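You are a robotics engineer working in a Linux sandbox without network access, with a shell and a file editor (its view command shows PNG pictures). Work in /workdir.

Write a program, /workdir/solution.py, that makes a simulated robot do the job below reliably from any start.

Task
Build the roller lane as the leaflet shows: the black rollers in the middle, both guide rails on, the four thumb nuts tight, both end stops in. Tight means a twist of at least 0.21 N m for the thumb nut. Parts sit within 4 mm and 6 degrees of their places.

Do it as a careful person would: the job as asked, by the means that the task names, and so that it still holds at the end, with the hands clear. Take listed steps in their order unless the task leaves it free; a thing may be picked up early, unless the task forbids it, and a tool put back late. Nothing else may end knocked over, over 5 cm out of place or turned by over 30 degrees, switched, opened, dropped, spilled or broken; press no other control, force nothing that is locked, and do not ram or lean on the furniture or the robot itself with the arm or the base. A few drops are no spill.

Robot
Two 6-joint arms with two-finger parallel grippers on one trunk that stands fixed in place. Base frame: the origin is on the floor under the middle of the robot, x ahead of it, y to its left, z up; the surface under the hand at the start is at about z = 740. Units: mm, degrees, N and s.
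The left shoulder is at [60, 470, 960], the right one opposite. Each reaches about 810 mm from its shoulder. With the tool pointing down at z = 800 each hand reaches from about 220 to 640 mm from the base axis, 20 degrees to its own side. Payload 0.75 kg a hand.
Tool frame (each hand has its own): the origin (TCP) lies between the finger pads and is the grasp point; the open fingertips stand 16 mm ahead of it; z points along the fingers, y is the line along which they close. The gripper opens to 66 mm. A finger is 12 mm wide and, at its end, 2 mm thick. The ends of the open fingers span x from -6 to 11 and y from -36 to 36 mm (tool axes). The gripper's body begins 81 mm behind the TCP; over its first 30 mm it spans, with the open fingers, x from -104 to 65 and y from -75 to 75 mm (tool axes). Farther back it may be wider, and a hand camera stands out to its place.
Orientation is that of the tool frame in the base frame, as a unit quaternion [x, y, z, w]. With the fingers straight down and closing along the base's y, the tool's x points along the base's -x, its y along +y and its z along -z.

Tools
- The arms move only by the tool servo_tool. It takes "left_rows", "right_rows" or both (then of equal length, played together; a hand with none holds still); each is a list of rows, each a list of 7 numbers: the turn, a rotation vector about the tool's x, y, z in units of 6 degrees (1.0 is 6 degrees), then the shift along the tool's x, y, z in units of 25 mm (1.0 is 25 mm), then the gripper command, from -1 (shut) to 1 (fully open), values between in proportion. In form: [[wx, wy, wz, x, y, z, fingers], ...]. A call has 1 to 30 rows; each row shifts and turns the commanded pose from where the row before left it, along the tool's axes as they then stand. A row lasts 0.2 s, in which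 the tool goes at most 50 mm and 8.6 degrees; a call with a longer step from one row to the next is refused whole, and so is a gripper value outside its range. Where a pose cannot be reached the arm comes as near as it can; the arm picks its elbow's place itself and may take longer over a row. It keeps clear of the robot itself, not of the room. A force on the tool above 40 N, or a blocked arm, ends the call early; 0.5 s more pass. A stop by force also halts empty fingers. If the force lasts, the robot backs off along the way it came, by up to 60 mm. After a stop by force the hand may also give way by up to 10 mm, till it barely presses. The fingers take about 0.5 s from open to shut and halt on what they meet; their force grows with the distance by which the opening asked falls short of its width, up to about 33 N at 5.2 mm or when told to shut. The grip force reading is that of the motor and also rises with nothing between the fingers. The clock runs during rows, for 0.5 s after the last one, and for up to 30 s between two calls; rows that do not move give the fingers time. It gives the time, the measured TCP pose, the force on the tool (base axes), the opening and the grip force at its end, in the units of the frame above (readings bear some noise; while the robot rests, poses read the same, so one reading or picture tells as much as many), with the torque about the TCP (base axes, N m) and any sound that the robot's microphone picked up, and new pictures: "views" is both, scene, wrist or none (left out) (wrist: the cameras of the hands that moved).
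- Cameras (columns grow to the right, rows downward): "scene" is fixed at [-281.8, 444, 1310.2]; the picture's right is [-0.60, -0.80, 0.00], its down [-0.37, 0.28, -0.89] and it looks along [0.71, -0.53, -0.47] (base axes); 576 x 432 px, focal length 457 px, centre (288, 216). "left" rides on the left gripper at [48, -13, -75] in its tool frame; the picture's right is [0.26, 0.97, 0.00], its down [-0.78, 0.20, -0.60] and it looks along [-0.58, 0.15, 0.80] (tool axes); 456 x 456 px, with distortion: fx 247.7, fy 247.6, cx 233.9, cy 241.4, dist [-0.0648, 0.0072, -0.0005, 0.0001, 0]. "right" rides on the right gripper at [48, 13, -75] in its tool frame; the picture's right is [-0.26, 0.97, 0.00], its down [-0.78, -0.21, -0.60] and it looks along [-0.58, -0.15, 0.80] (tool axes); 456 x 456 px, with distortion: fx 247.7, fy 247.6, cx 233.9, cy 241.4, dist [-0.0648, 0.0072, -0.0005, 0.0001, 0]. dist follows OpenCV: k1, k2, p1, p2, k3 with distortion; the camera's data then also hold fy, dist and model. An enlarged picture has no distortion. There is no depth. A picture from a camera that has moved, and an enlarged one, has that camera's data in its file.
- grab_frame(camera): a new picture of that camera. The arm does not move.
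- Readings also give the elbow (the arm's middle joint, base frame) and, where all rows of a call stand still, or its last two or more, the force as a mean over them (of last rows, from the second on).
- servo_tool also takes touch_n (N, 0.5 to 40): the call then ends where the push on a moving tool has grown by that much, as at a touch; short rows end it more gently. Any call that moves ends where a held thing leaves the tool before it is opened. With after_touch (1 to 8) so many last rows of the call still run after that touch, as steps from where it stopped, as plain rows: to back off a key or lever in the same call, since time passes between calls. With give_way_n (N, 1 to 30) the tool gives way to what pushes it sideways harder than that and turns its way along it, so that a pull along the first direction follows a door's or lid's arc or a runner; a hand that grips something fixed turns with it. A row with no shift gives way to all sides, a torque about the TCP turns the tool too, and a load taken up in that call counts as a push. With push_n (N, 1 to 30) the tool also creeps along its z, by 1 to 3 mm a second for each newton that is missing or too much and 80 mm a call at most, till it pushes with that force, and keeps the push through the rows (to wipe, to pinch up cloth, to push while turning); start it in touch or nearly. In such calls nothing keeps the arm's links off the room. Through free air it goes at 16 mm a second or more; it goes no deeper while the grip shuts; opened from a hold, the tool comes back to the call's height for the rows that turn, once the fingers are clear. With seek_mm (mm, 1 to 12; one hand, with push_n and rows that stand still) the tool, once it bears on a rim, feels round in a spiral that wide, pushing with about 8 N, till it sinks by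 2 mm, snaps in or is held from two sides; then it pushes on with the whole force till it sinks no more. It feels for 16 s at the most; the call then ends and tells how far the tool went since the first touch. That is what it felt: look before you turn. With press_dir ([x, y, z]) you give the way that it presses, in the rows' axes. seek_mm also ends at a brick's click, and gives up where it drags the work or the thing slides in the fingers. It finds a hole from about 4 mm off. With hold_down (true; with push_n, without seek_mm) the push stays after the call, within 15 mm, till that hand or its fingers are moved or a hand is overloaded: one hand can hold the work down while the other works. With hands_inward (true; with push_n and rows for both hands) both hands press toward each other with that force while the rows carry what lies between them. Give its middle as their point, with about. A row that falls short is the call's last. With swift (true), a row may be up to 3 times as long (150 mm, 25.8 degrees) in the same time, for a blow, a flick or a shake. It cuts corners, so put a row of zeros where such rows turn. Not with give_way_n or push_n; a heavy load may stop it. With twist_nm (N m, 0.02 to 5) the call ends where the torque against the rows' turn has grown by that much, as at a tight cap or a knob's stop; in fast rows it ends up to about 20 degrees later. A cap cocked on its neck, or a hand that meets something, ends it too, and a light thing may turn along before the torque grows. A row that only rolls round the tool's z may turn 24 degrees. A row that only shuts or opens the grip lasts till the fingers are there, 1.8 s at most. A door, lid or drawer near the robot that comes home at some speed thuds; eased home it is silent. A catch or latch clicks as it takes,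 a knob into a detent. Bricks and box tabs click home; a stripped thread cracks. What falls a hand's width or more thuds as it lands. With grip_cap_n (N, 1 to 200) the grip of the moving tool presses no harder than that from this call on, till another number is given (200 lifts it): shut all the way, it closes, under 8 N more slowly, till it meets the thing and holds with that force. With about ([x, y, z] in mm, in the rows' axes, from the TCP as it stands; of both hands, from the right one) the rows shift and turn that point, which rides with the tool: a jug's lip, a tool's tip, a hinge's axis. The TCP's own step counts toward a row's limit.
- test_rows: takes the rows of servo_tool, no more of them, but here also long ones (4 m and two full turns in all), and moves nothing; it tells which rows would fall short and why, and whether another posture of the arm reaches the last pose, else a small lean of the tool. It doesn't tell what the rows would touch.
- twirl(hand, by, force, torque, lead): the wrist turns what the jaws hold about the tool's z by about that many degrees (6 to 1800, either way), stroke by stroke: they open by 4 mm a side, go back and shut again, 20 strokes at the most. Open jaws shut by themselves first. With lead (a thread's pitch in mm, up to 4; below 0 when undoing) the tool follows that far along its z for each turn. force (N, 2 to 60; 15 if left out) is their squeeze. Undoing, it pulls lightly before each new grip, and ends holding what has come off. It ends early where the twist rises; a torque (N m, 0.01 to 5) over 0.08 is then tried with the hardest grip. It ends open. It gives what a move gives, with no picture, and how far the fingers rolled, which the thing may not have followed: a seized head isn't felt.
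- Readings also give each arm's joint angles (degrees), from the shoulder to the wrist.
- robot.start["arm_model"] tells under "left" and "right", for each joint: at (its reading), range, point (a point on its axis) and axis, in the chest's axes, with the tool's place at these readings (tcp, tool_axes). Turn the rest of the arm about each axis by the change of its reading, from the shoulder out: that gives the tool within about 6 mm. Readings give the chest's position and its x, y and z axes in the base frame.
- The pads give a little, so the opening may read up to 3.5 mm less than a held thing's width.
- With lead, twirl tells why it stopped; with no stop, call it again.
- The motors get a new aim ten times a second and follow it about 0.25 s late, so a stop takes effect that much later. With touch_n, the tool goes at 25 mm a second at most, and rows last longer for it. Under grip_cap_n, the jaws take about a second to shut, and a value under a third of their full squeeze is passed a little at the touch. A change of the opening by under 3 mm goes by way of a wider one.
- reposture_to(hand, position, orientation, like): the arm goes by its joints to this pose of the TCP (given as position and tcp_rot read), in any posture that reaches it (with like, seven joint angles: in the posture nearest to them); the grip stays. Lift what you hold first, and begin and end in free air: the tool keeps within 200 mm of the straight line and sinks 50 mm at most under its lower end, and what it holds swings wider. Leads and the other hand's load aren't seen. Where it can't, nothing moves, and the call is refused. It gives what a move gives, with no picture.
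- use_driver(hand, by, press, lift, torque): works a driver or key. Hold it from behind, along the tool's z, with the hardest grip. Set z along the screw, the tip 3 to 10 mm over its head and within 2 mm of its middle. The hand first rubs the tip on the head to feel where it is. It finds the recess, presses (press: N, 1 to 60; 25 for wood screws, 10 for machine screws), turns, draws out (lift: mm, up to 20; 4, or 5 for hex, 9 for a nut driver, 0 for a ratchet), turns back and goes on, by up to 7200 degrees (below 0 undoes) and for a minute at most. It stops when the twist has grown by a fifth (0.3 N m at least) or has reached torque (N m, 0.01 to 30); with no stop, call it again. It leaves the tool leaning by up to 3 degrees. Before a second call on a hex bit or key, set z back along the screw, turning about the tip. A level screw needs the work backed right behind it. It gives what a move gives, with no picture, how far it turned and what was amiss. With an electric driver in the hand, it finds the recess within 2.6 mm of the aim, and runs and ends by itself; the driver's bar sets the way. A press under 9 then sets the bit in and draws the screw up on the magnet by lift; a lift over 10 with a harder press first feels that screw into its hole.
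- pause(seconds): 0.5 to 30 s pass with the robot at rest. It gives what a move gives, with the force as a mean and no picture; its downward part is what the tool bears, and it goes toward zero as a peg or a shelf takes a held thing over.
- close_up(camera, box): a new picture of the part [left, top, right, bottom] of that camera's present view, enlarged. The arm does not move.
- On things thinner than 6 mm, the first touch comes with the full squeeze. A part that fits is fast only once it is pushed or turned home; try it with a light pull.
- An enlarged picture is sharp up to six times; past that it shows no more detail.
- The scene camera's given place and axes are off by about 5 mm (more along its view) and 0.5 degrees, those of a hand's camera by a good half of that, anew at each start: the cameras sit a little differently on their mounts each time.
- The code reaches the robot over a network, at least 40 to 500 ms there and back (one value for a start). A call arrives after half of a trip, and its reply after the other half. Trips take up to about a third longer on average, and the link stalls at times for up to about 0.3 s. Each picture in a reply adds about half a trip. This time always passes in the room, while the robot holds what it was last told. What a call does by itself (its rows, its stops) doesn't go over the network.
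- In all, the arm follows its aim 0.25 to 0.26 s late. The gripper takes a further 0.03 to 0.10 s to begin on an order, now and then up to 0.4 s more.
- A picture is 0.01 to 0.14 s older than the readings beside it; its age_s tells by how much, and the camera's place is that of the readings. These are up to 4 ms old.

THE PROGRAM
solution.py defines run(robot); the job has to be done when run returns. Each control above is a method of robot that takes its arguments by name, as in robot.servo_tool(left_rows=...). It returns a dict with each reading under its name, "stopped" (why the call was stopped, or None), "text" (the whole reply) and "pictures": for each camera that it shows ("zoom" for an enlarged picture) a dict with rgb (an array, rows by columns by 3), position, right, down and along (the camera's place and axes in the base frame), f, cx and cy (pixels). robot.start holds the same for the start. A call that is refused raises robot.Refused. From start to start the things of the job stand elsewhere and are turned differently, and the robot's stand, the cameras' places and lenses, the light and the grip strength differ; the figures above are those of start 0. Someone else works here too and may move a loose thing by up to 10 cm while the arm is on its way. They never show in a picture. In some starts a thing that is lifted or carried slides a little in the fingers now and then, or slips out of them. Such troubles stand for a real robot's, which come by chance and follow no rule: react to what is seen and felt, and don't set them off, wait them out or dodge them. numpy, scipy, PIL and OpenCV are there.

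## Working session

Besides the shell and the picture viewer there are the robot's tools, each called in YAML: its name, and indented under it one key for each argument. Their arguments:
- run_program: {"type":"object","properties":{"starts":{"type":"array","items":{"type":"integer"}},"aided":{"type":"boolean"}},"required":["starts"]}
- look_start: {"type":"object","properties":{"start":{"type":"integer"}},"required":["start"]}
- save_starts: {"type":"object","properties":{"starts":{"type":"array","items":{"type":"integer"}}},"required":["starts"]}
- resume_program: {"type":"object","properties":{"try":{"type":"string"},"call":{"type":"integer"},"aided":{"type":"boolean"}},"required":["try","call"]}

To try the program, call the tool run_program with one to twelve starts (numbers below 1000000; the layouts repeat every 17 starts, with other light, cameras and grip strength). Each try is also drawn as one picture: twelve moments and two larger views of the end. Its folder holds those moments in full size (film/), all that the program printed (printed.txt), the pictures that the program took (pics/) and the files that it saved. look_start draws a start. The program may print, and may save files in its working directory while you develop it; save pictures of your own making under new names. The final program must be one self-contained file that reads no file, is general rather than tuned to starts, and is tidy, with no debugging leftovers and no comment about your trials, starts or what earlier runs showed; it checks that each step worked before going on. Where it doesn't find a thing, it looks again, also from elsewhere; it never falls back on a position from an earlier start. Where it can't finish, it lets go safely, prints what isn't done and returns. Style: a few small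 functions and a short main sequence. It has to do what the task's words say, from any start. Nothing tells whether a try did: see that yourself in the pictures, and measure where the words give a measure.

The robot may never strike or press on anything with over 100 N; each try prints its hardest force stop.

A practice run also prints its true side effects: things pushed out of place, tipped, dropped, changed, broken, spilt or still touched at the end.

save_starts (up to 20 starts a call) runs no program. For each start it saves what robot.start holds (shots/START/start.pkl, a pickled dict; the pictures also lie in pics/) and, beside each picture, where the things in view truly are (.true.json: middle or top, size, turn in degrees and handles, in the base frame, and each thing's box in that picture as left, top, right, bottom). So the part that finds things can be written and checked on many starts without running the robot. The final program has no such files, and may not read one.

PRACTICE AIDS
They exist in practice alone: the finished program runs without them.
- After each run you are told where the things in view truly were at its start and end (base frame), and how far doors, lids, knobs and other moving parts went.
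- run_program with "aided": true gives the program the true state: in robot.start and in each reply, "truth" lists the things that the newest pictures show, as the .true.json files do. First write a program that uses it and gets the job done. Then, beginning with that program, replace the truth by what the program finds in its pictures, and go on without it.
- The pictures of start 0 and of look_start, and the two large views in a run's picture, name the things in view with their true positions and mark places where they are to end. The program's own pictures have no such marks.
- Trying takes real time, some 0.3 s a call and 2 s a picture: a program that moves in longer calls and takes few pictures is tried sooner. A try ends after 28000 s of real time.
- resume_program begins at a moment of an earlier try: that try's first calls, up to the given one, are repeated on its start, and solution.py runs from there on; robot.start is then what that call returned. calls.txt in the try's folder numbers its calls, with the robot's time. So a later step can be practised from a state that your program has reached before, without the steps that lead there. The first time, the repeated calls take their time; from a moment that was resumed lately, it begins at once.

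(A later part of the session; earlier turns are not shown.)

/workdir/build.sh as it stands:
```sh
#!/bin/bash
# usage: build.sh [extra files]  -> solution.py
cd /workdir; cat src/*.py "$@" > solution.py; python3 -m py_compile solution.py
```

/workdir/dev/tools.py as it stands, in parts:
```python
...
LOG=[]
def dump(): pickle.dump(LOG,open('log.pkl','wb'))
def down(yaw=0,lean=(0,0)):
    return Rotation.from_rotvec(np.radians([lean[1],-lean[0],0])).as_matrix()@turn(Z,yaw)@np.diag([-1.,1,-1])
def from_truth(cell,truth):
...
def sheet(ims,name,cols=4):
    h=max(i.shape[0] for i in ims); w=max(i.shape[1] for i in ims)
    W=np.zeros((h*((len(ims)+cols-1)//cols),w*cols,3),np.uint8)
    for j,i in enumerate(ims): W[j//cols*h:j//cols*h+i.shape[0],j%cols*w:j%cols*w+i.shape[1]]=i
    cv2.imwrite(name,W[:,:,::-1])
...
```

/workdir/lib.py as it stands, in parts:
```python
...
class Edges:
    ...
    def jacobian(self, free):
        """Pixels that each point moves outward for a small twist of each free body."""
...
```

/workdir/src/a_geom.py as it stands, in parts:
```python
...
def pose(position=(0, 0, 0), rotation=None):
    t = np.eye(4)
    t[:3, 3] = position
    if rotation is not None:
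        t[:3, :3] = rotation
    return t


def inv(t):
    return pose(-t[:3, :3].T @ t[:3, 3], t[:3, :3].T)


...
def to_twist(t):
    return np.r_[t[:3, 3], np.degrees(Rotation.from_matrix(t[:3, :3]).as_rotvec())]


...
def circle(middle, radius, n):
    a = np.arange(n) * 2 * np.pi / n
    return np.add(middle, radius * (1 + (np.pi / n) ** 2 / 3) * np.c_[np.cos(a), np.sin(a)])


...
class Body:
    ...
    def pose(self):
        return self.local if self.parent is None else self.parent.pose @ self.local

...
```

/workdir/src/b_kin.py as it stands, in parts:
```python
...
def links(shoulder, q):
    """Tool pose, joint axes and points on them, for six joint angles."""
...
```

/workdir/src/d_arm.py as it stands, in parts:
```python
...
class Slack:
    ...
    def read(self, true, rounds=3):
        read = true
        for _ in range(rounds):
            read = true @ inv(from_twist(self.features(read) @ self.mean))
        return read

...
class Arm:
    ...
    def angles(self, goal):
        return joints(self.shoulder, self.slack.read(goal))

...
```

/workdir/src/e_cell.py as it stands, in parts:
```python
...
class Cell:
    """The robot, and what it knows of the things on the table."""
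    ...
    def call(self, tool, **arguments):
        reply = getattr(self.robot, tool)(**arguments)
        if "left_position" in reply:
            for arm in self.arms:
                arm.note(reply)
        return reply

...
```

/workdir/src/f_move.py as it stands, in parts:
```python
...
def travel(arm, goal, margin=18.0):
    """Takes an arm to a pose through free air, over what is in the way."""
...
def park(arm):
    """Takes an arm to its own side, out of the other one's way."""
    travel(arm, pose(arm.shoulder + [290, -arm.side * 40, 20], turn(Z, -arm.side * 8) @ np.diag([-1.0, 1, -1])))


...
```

View /workdir/runs/011_start0/sheet.png

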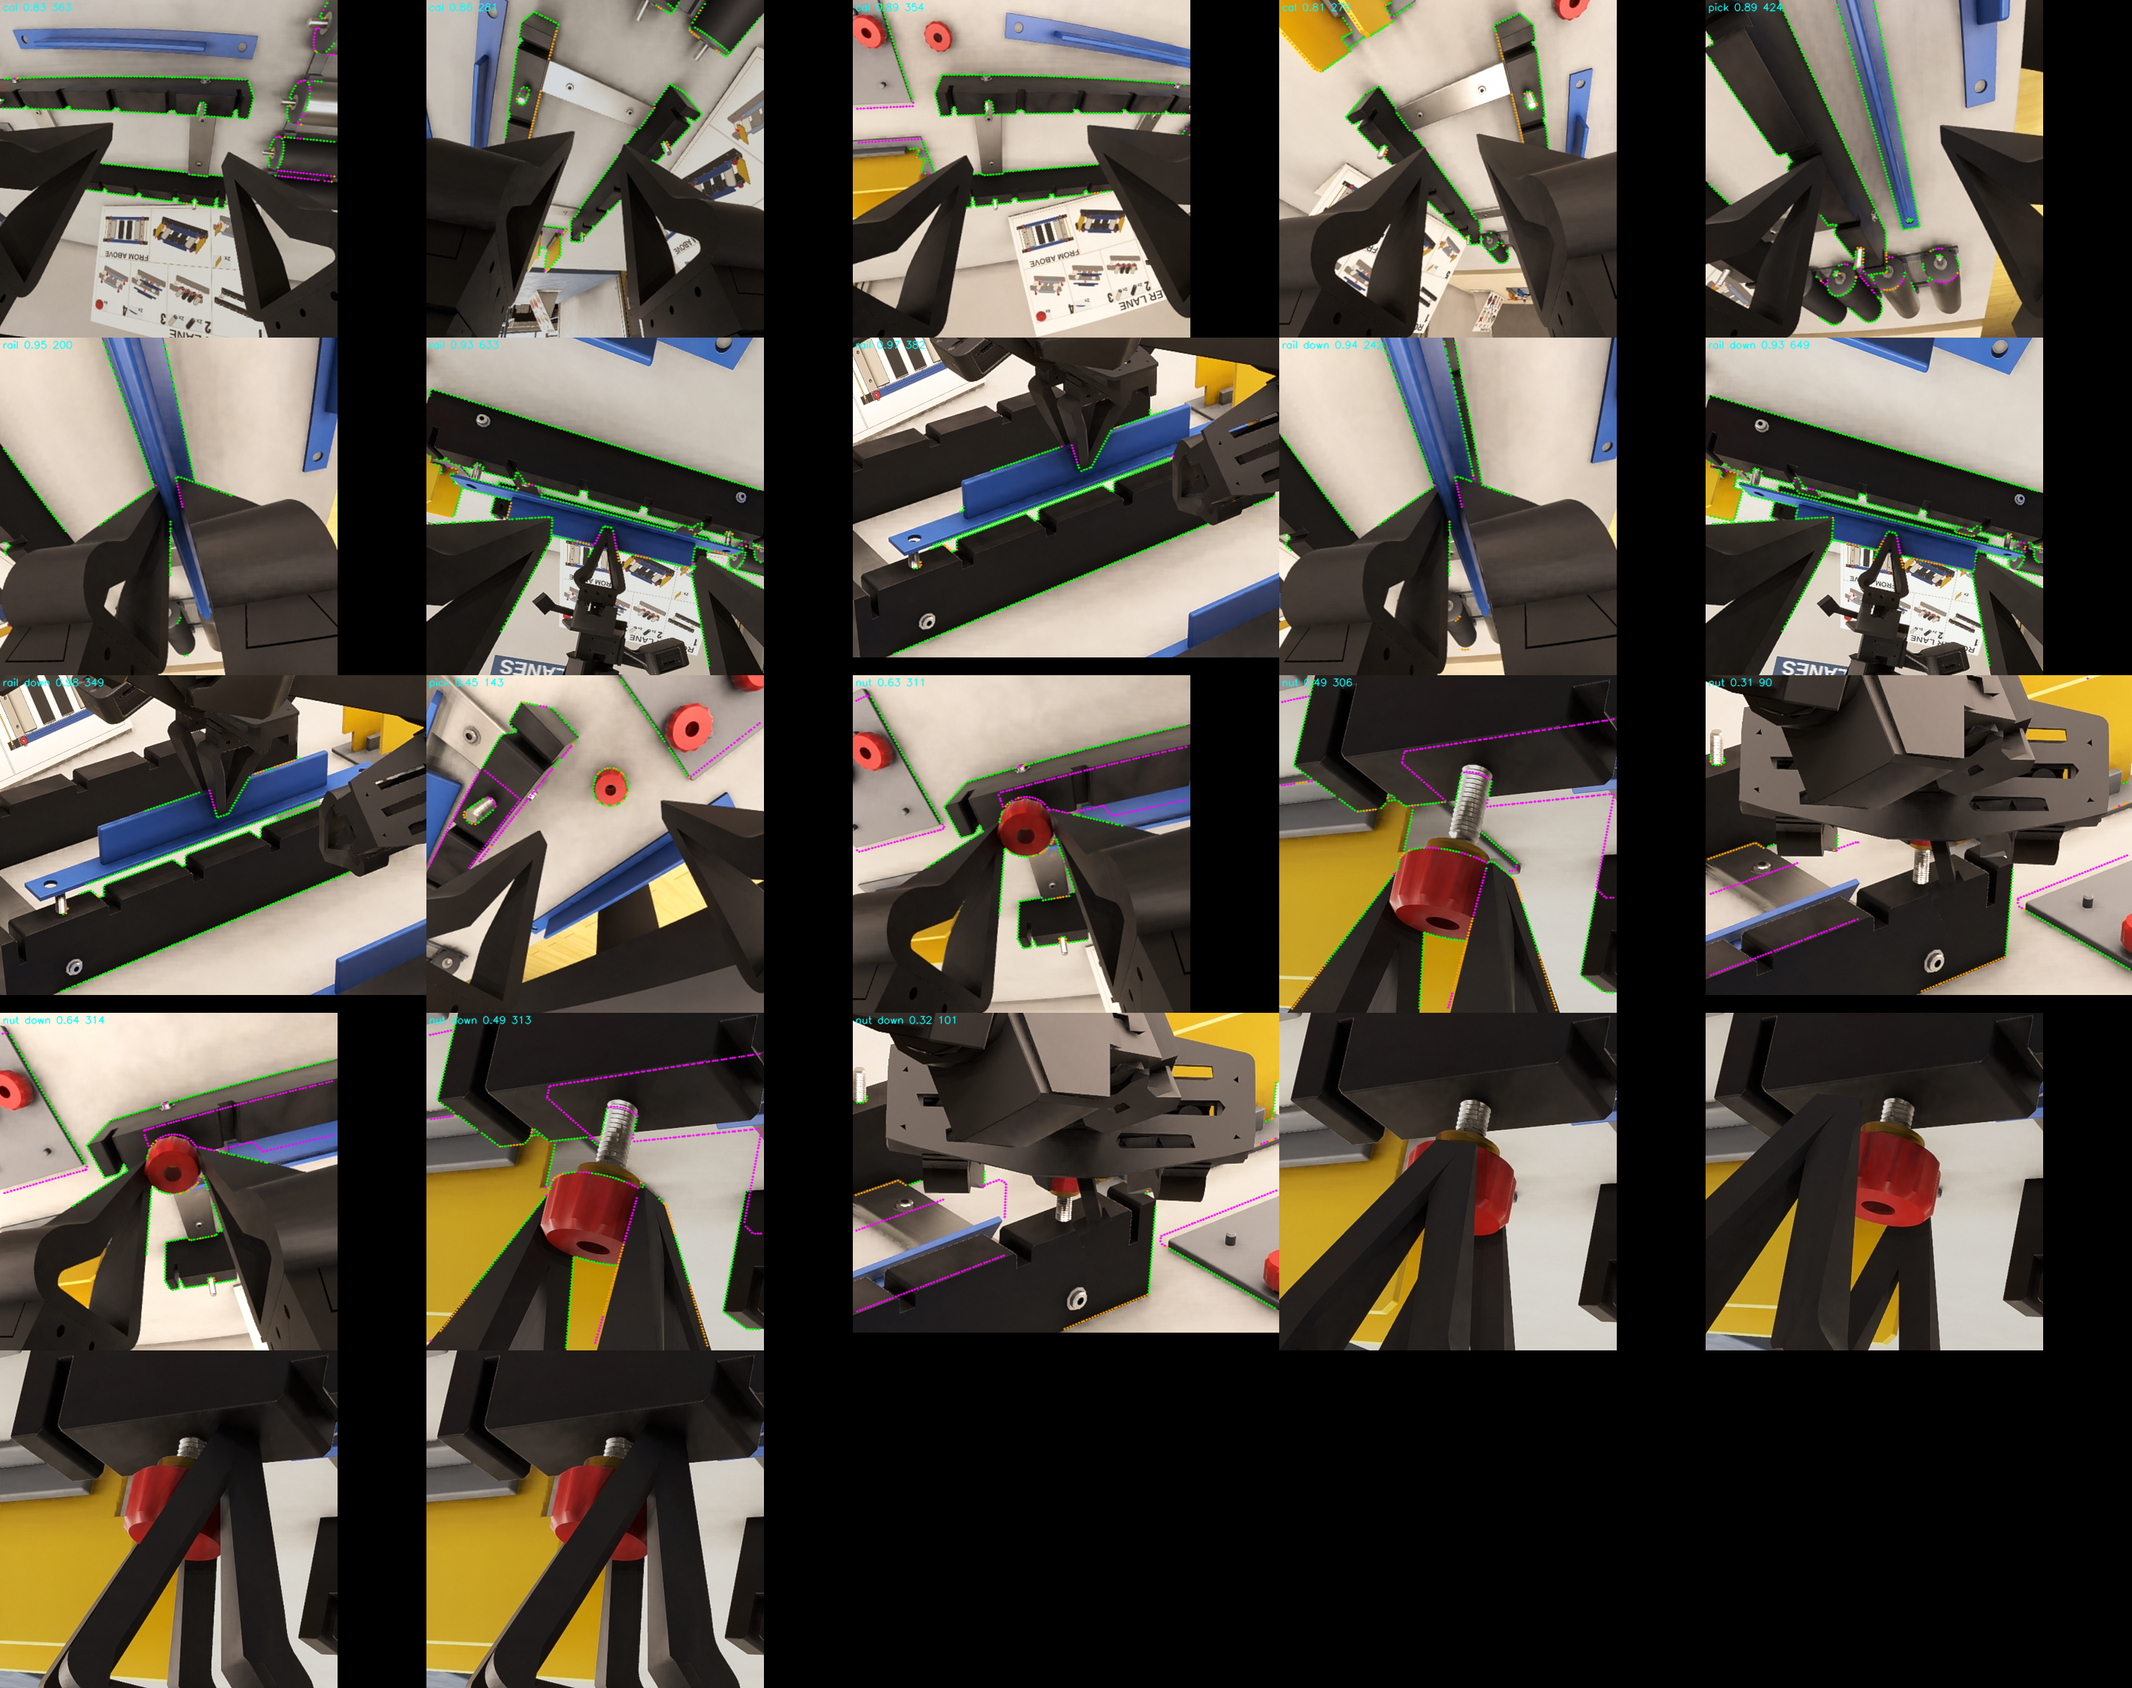

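```bash
cd /workdir && cat > dev/x_ramp.py <<'E'
def run(robot):
    cell=Cell(robot); from_truth(cell,robot.start['truth']); C=cell.frame.position
    park(cell.left); arm=cell.right
    T=pose([560,-180,900],down(20,(20,10))); travel(arm,T)
    q0=arm.angles(T)+arm.bias
    def cmd(q,rows=1):
        c=links(arm.shoulder,q)[0]; v=to_twist(inv(arm.command)@c); arm.command=c
        r=cell.call('servo_tool',right_rows=[np.r_[v[3:]/6,v[:3]/25,1].tolist()]+[[0,0,0,0,0,0,1]]*(rows-1))
        LOG.append(dict(cmd=q.copy(),read=arm.read.copy(),q=arm.q.copy(),F=arm.force,M=arm.torque,t=r['t']))
    for k in range(6): cmd(q0)
    for j,step,n in ((0,.03,20),(1,.12,20),(2,.06,20),(3,.08,20),(4,.08,20),(5,.08,20)):
        for k in list(range(n))+list(range(n,-n,-1))+list(range(-n,1,2)):
            q=q0.copy(); q[j]+=k*step; cmd(q); LOG[-1]['j']=j
    dump()
E
./build.sh dev/tools.py dev/x_ramp.py
cat > dev/plot.py <<'E'
import numpy as np,cv2
def panel(series,w=420,h=260,title=''):
    im=np.full((h,w,3),255,np.uint8); A=np.vstack([np.c_[x,y] for x,y in series]); lo,hi=A.min(0),A.max(0)+1e-9
    cols=[(200,0,0),(0,0,220),(0,140,0),(0,140,220),(160,0,160),(90,90,90)]
    for (x,y),c in zip(series,cols):
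        p=(np.c_[x,y]-lo)/(hi-lo)*[w-20,-(h-30)]+[10,h-10]
        cv2.polylines(im,[p.astype(np.int32)],False,c,1,cv2.LINE_AA)
        for q in p: cv2.circle(im,tuple(q.astype(int)),1,c,-1)
    cv2.putText(im,f'{title} x {lo[0]:.2f}..{hi[0]:.2f} y {lo[1]:.2f}..{hi[1]:.2f}',(3,12),0,.4,(0,0,0),1,cv2.LINE_AA); return im
def save(ims,name,cols=3):
    while len(ims)%cols: ims.append(ims[0]*0)
    cv2.imwrite(name,np.vstack([np.hstack(ims[i:i+cols]) for i in range(0,len(ims),cols)]))
E
```

```text
(no output)
```

run_program:
  starts: [0]
  aided: true

```text
start 0: the program ran to its end; ended at 365 s after 434 calls; force stops 0; side effects: none; picture: runs/012_start0/film.png
truly, at the start (base frame, mm): short steel roller middle [328.0, 285.0, 771.0], turned -180.0 degrees; short rubber roller middle [484.0, 285.0, 771.0], turned -180.0 degrees; short rubber roller middle [562.0, 285.0, 771.0], turned -180.0 degrees; short steel roller middle [406.0, 285.0, 771.0], turned -180.0 degrees; guide rail middle [264.0, -154.0, 758.0], turned -90.0 degrees; guide rail middle [347.0, -10.0, 758.0], turned -93.0 degrees; end stop middle [502.0, -390.0, 786.0], turned 0.0 degrees; end stop middle [558.0, -390.0, 786.0], turned 0.0 degrees; thumb nut middle [350.0, -248.0, 749.0], turned 61.0 degrees; thumb nut middle [345.0, -313.0, 755.0], turned -93.0 degrees; thumb nut middle [347.0, -362.0, 755.0], turned -176.0 degrees; thumb nut middle [289.0, -458.0, 749.0], turned -155.0 degrees
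truly, at the end (base frame, mm): short steel roller middle [328.0, 285.0, 771.0], turned -180.0 degrees; short rubber roller middle [484.0, 285.0, 771.0], turned -180.0 degrees; short rubber roller middle [562.0, 285.0, 771.0], turned -180.0 degrees; short steel roller middle [406.0, 285.0, 771.0], turned -180.0 degrees; guide rail middle [264.0, -154.0, 758.0], turned -90.0 degrees; guide rail middle [347.0, -10.0, 758.0], turned -93.0 degrees; end stop middle [502.0, -390.0, 786.0], turned 0.0 degrees; end stop middle [558.0, -390.0, 786.0], turned 0.0 degrees; thumb nut middle [350.0, -248.0, 749.0], turned 61.0 degrees; thumb nut middle [345.0, -313.0, 755.0], turned -93.0 degrees; thumb nut middle [347.0, -362.0, 755.0], turned -176.0 degrees; thumb nut middle [289.0, -458.0, 749.0], turned -155.0 degrees; leaflet middle [783.0, 60.0, 873.0], turned -76.0 degrees
```

```bash
cd /workdir && ./build.sh && cp solution.py lib.py && cat > dev/an12.py <<'E'
import sys,pickle; sys.path[:0]=['/workdir','/workdir/dev']
from lib import *
from plot import *
np.set_printoptions(precision=2,suppress=True,linewidth=170)
L=pickle.load(open('/workdir/runs/012_start0/log.pkl','rb')); sh=np.array([60,-470,960.])
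for d in L:
    w=np.array([1,1,1,.3,.3,.3])*10; q=d['q'].copy()
    J=jacobian(sh,q); dq=np.linalg.lstsq(np.vstack([J*w[:,None]*[[1],[1],[1],[3],[3],[3]],np.eye(6)*10]),np.r_[to_twist(inv(links(sh,q)[0])@d['read'])*w*[1,1,1,3,3,3],np.zeros(6)],rcond=None)[0]
    d['qq']=q+dq
    tool,axes,points=links(sh,q); d['tau']=(axes*(np.cross((tool[:3,3]-points)/1000,d['F'])+d['M'])).sum(1)
ims=[];ims2=[]
for j in range(6):
    D=[d for d in L if d.get('j')==j]; c=np.array([d['cmd'][j] for d in D]); q=np.array([d['q'][j] for d in D]); tau=np.array([d['tau'][j] for d in D])
    ims.append(panel([(c-c[0],q-c[0]),(c-c[0],c-c[0])],title=f'j{j}'))
    ims2.append(panel([(c-q,tau)],title=f'j{j} tau'))
    print(j,'K Nm/deg',np.polyfit(c-q,tau,1),'others range',np.ptp([d['q'] for d in D],axis=0))
save(ims+ims2,'/workdir/pics/ramp.png')
E
python3 dev/an12.py
```

```text
0 K Nm/deg [-1.55  0.05] others range [1.1 0.2 0.7 0.7 0.7 0.8]
1 K Nm/deg [-0.95 -0.86] others range [0.2 2.6 0.6 0.6 1.  0.4]
2 K Nm/deg [-3.07  2.29] others range [0.2 0.5 2.4 0.6 0.7 0.7]
3 K Nm/deg [-0.1  -0.04] others range [0.1 0.3 0.6 3.1 0.6 0.7]
4 K Nm/deg [-2.27 -0.68] others range [0.2 0.  0.5 0.5 2.5 0.4]
5 K Nm/deg [-0.03  0.01] others range [0.2 0.1 0.5 0.6 0.7 3.1]
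```

View /workdir/pics/ramp.png

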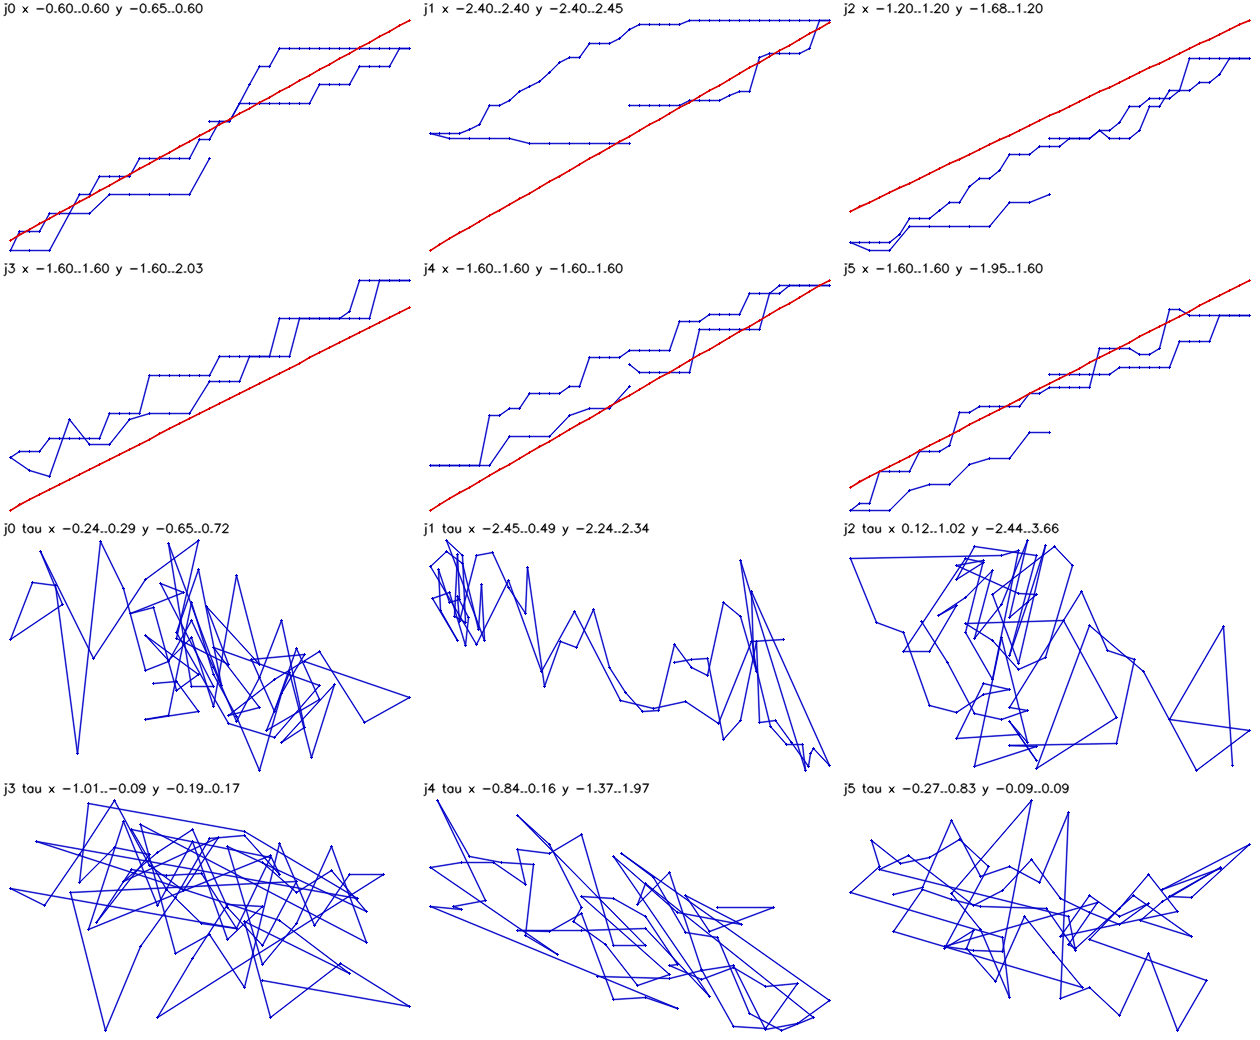

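```bash
cd /workdir && python3 - <<'E'
s=open('dev/x_ramp.py').read()
s=s.replace("""        r=cell.call('servo_tool',right_rows=[np.r_[v[3:]/6,v[:3]/25,1].tolist()]+[[0,0,0,0,0,0,1]]*(rows-1))""",
"""        r=cell.call('servo_tool',right_rows=[np.r_[v[3:]/6,v[:3]/25,1].tolist(),[0,0,.3,0,0,0,1],[0,0,-.3,0,0,0,1]])""")
open('dev/x_ramp.py','w').write(s)
E
./build.sh dev/tools.py dev/x_ramp.py; sed -i 's/012_start0/013_start0/; s/save(ims+ims2/save(ims/' dev/an12.py
```

```text
(no output)
```

run_program:
  starts: [0]
  aided: true

```text
start 0: the program ran to its end; ended at 544 s after 434 calls; force stops 0; side effects: none; picture: runs/013_start0/film.png
truly, at the start (base frame, mm): short steel roller middle [328.0, 285.0, 771.0], turned -180.0 degrees; short rubber roller middle [484.0, 285.0, 771.0], turned -180.0 degrees; short rubber roller middle [562.0, 285.0, 771.0], turned -180.0 degrees; short steel roller middle [406.0, 285.0, 771.0], turned -180.0 degrees; guide rail middle [264.0, -154.0, 758.0], turned -90.0 degrees; guide rail middle [347.0, -10.0, 758.0], turned -93.0 degrees; end stop middle [502.0, -390.0, 786.0], turned 0.0 degrees; end stop middle [558.0, -390.0, 786.0], turned 0.0 degrees; thumb nut middle [350.0, -248.0, 749.0], turned 61.0 degrees; thumb nut middle [345.0, -313.0, 755.0], turned -93.0 degrees; thumb nut middle [347.0, -362.0, 755.0], turned -176.0 degrees; thumb nut middle [289.0, -458.0, 749.0], turned -155.0 degrees
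truly, at the end (base frame, mm): short steel roller middle [328.0, 285.0, 771.0], turned -180.0 degrees; short rubber roller middle [484.0, 285.0, 771.0], turned -180.0 degrees; short rubber roller middle [562.0, 285.0, 771.0], turned -180.0 degrees; short steel roller middle [406.0, 285.0, 771.0], turned -180.0 degrees; guide rail middle [264.0, -154.0, 758.0], turned -90.0 degrees; guide rail middle [347.0, -10.0, 758.0], turned -93.0 degrees; end stop middle [502.0, -390.0, 786.0], turned 0.0 degrees; end stop middle [558.0, -390.0, 786.0], turned 0.0 degrees; thumb nut middle [350.0, -248.0, 749.0], turned 61.0 degrees; thumb nut middle [345.0, -313.0, 755.0], turned -93.0 degrees; thumb nut middle [347.0, -362.0, 755.0], turned -176.0 degrees; thumb nut middle [289.0, -458.0, 749.0], turned -155.0 degrees; leaflet middle [783.0, 60.0, 873.0], turned -76.0 degrees
```

```bash
cd /workdir && python3 dev/an12.py
```

```text
0 K Nm/deg [-0.14  0.  ] others range [1.2 0.1 0.8 0.7 0.8 1. ]
1 K Nm/deg [-0.57 -0.17] others range [0.2 2.9 0.5 0.5 0.6 0.9]
2 K Nm/deg [-2.88  1.8 ] others range [0.2 0.5 2.1 0.6 0.5 1. ]
3 K Nm/deg [0.04 0.04] others range [0.2 0.2 0.5 3.2 0.6 0.8]
4 K Nm/deg [-3.7  -1.07] others range [0.2 0.1 0.6 0.6 3.3 0.8]
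5 K Nm/deg [-0.1   0.03] others range [0.2 0.2 0.2 0.6 0.8 3.3]
```

View /workdir/pics/ramp.png

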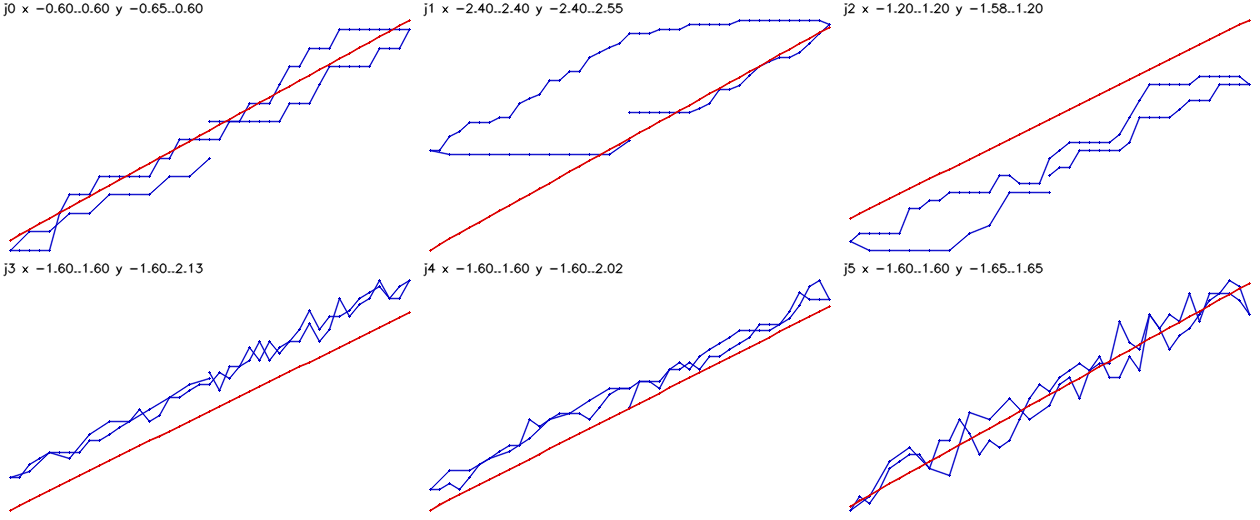

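```bash
cd /workdir && ls runs/011_start0/pics | grep png | tr '\n' ' '; python3 - <<'E'
import cv2,numpy as np
S=cv2.imread('/workdir/runs/011_start0/sheet.png')
t=lambda r,c: S[r*456:(r+1)*456,c*576:c*576+456][::-1,::-1]
cv2.imwrite('/workdir/pics/tmp.png',np.hstack([cv2.resize(t(2,3)[60:380,90:370],None,fx=1.5,fy=1.5),cv2.resize(t(3,1)[60:380,90:370],None,fx=1.5,fy=1.5),cv2.resize(t(3,4)[60:380,90:370],None,fx=1.5,fy=1.5)]))
E
```

```text
000_left.png 000_right.png 000_scene.png 005_left.png 009_left.png 015_right.png 019_right.png 023_right.png 043_right.png 044_zoom.png 045_zoom.png 066_right.png 067_zoom.png 068_zoom.png 078_right.png 096_right.png 097_zoom.png 098_zoom.png 114_right.png 115_zoom.png 117_zoom.png 120_zoom.png 123_zoom.png 126_zoom.png 128_zoom.png 
```

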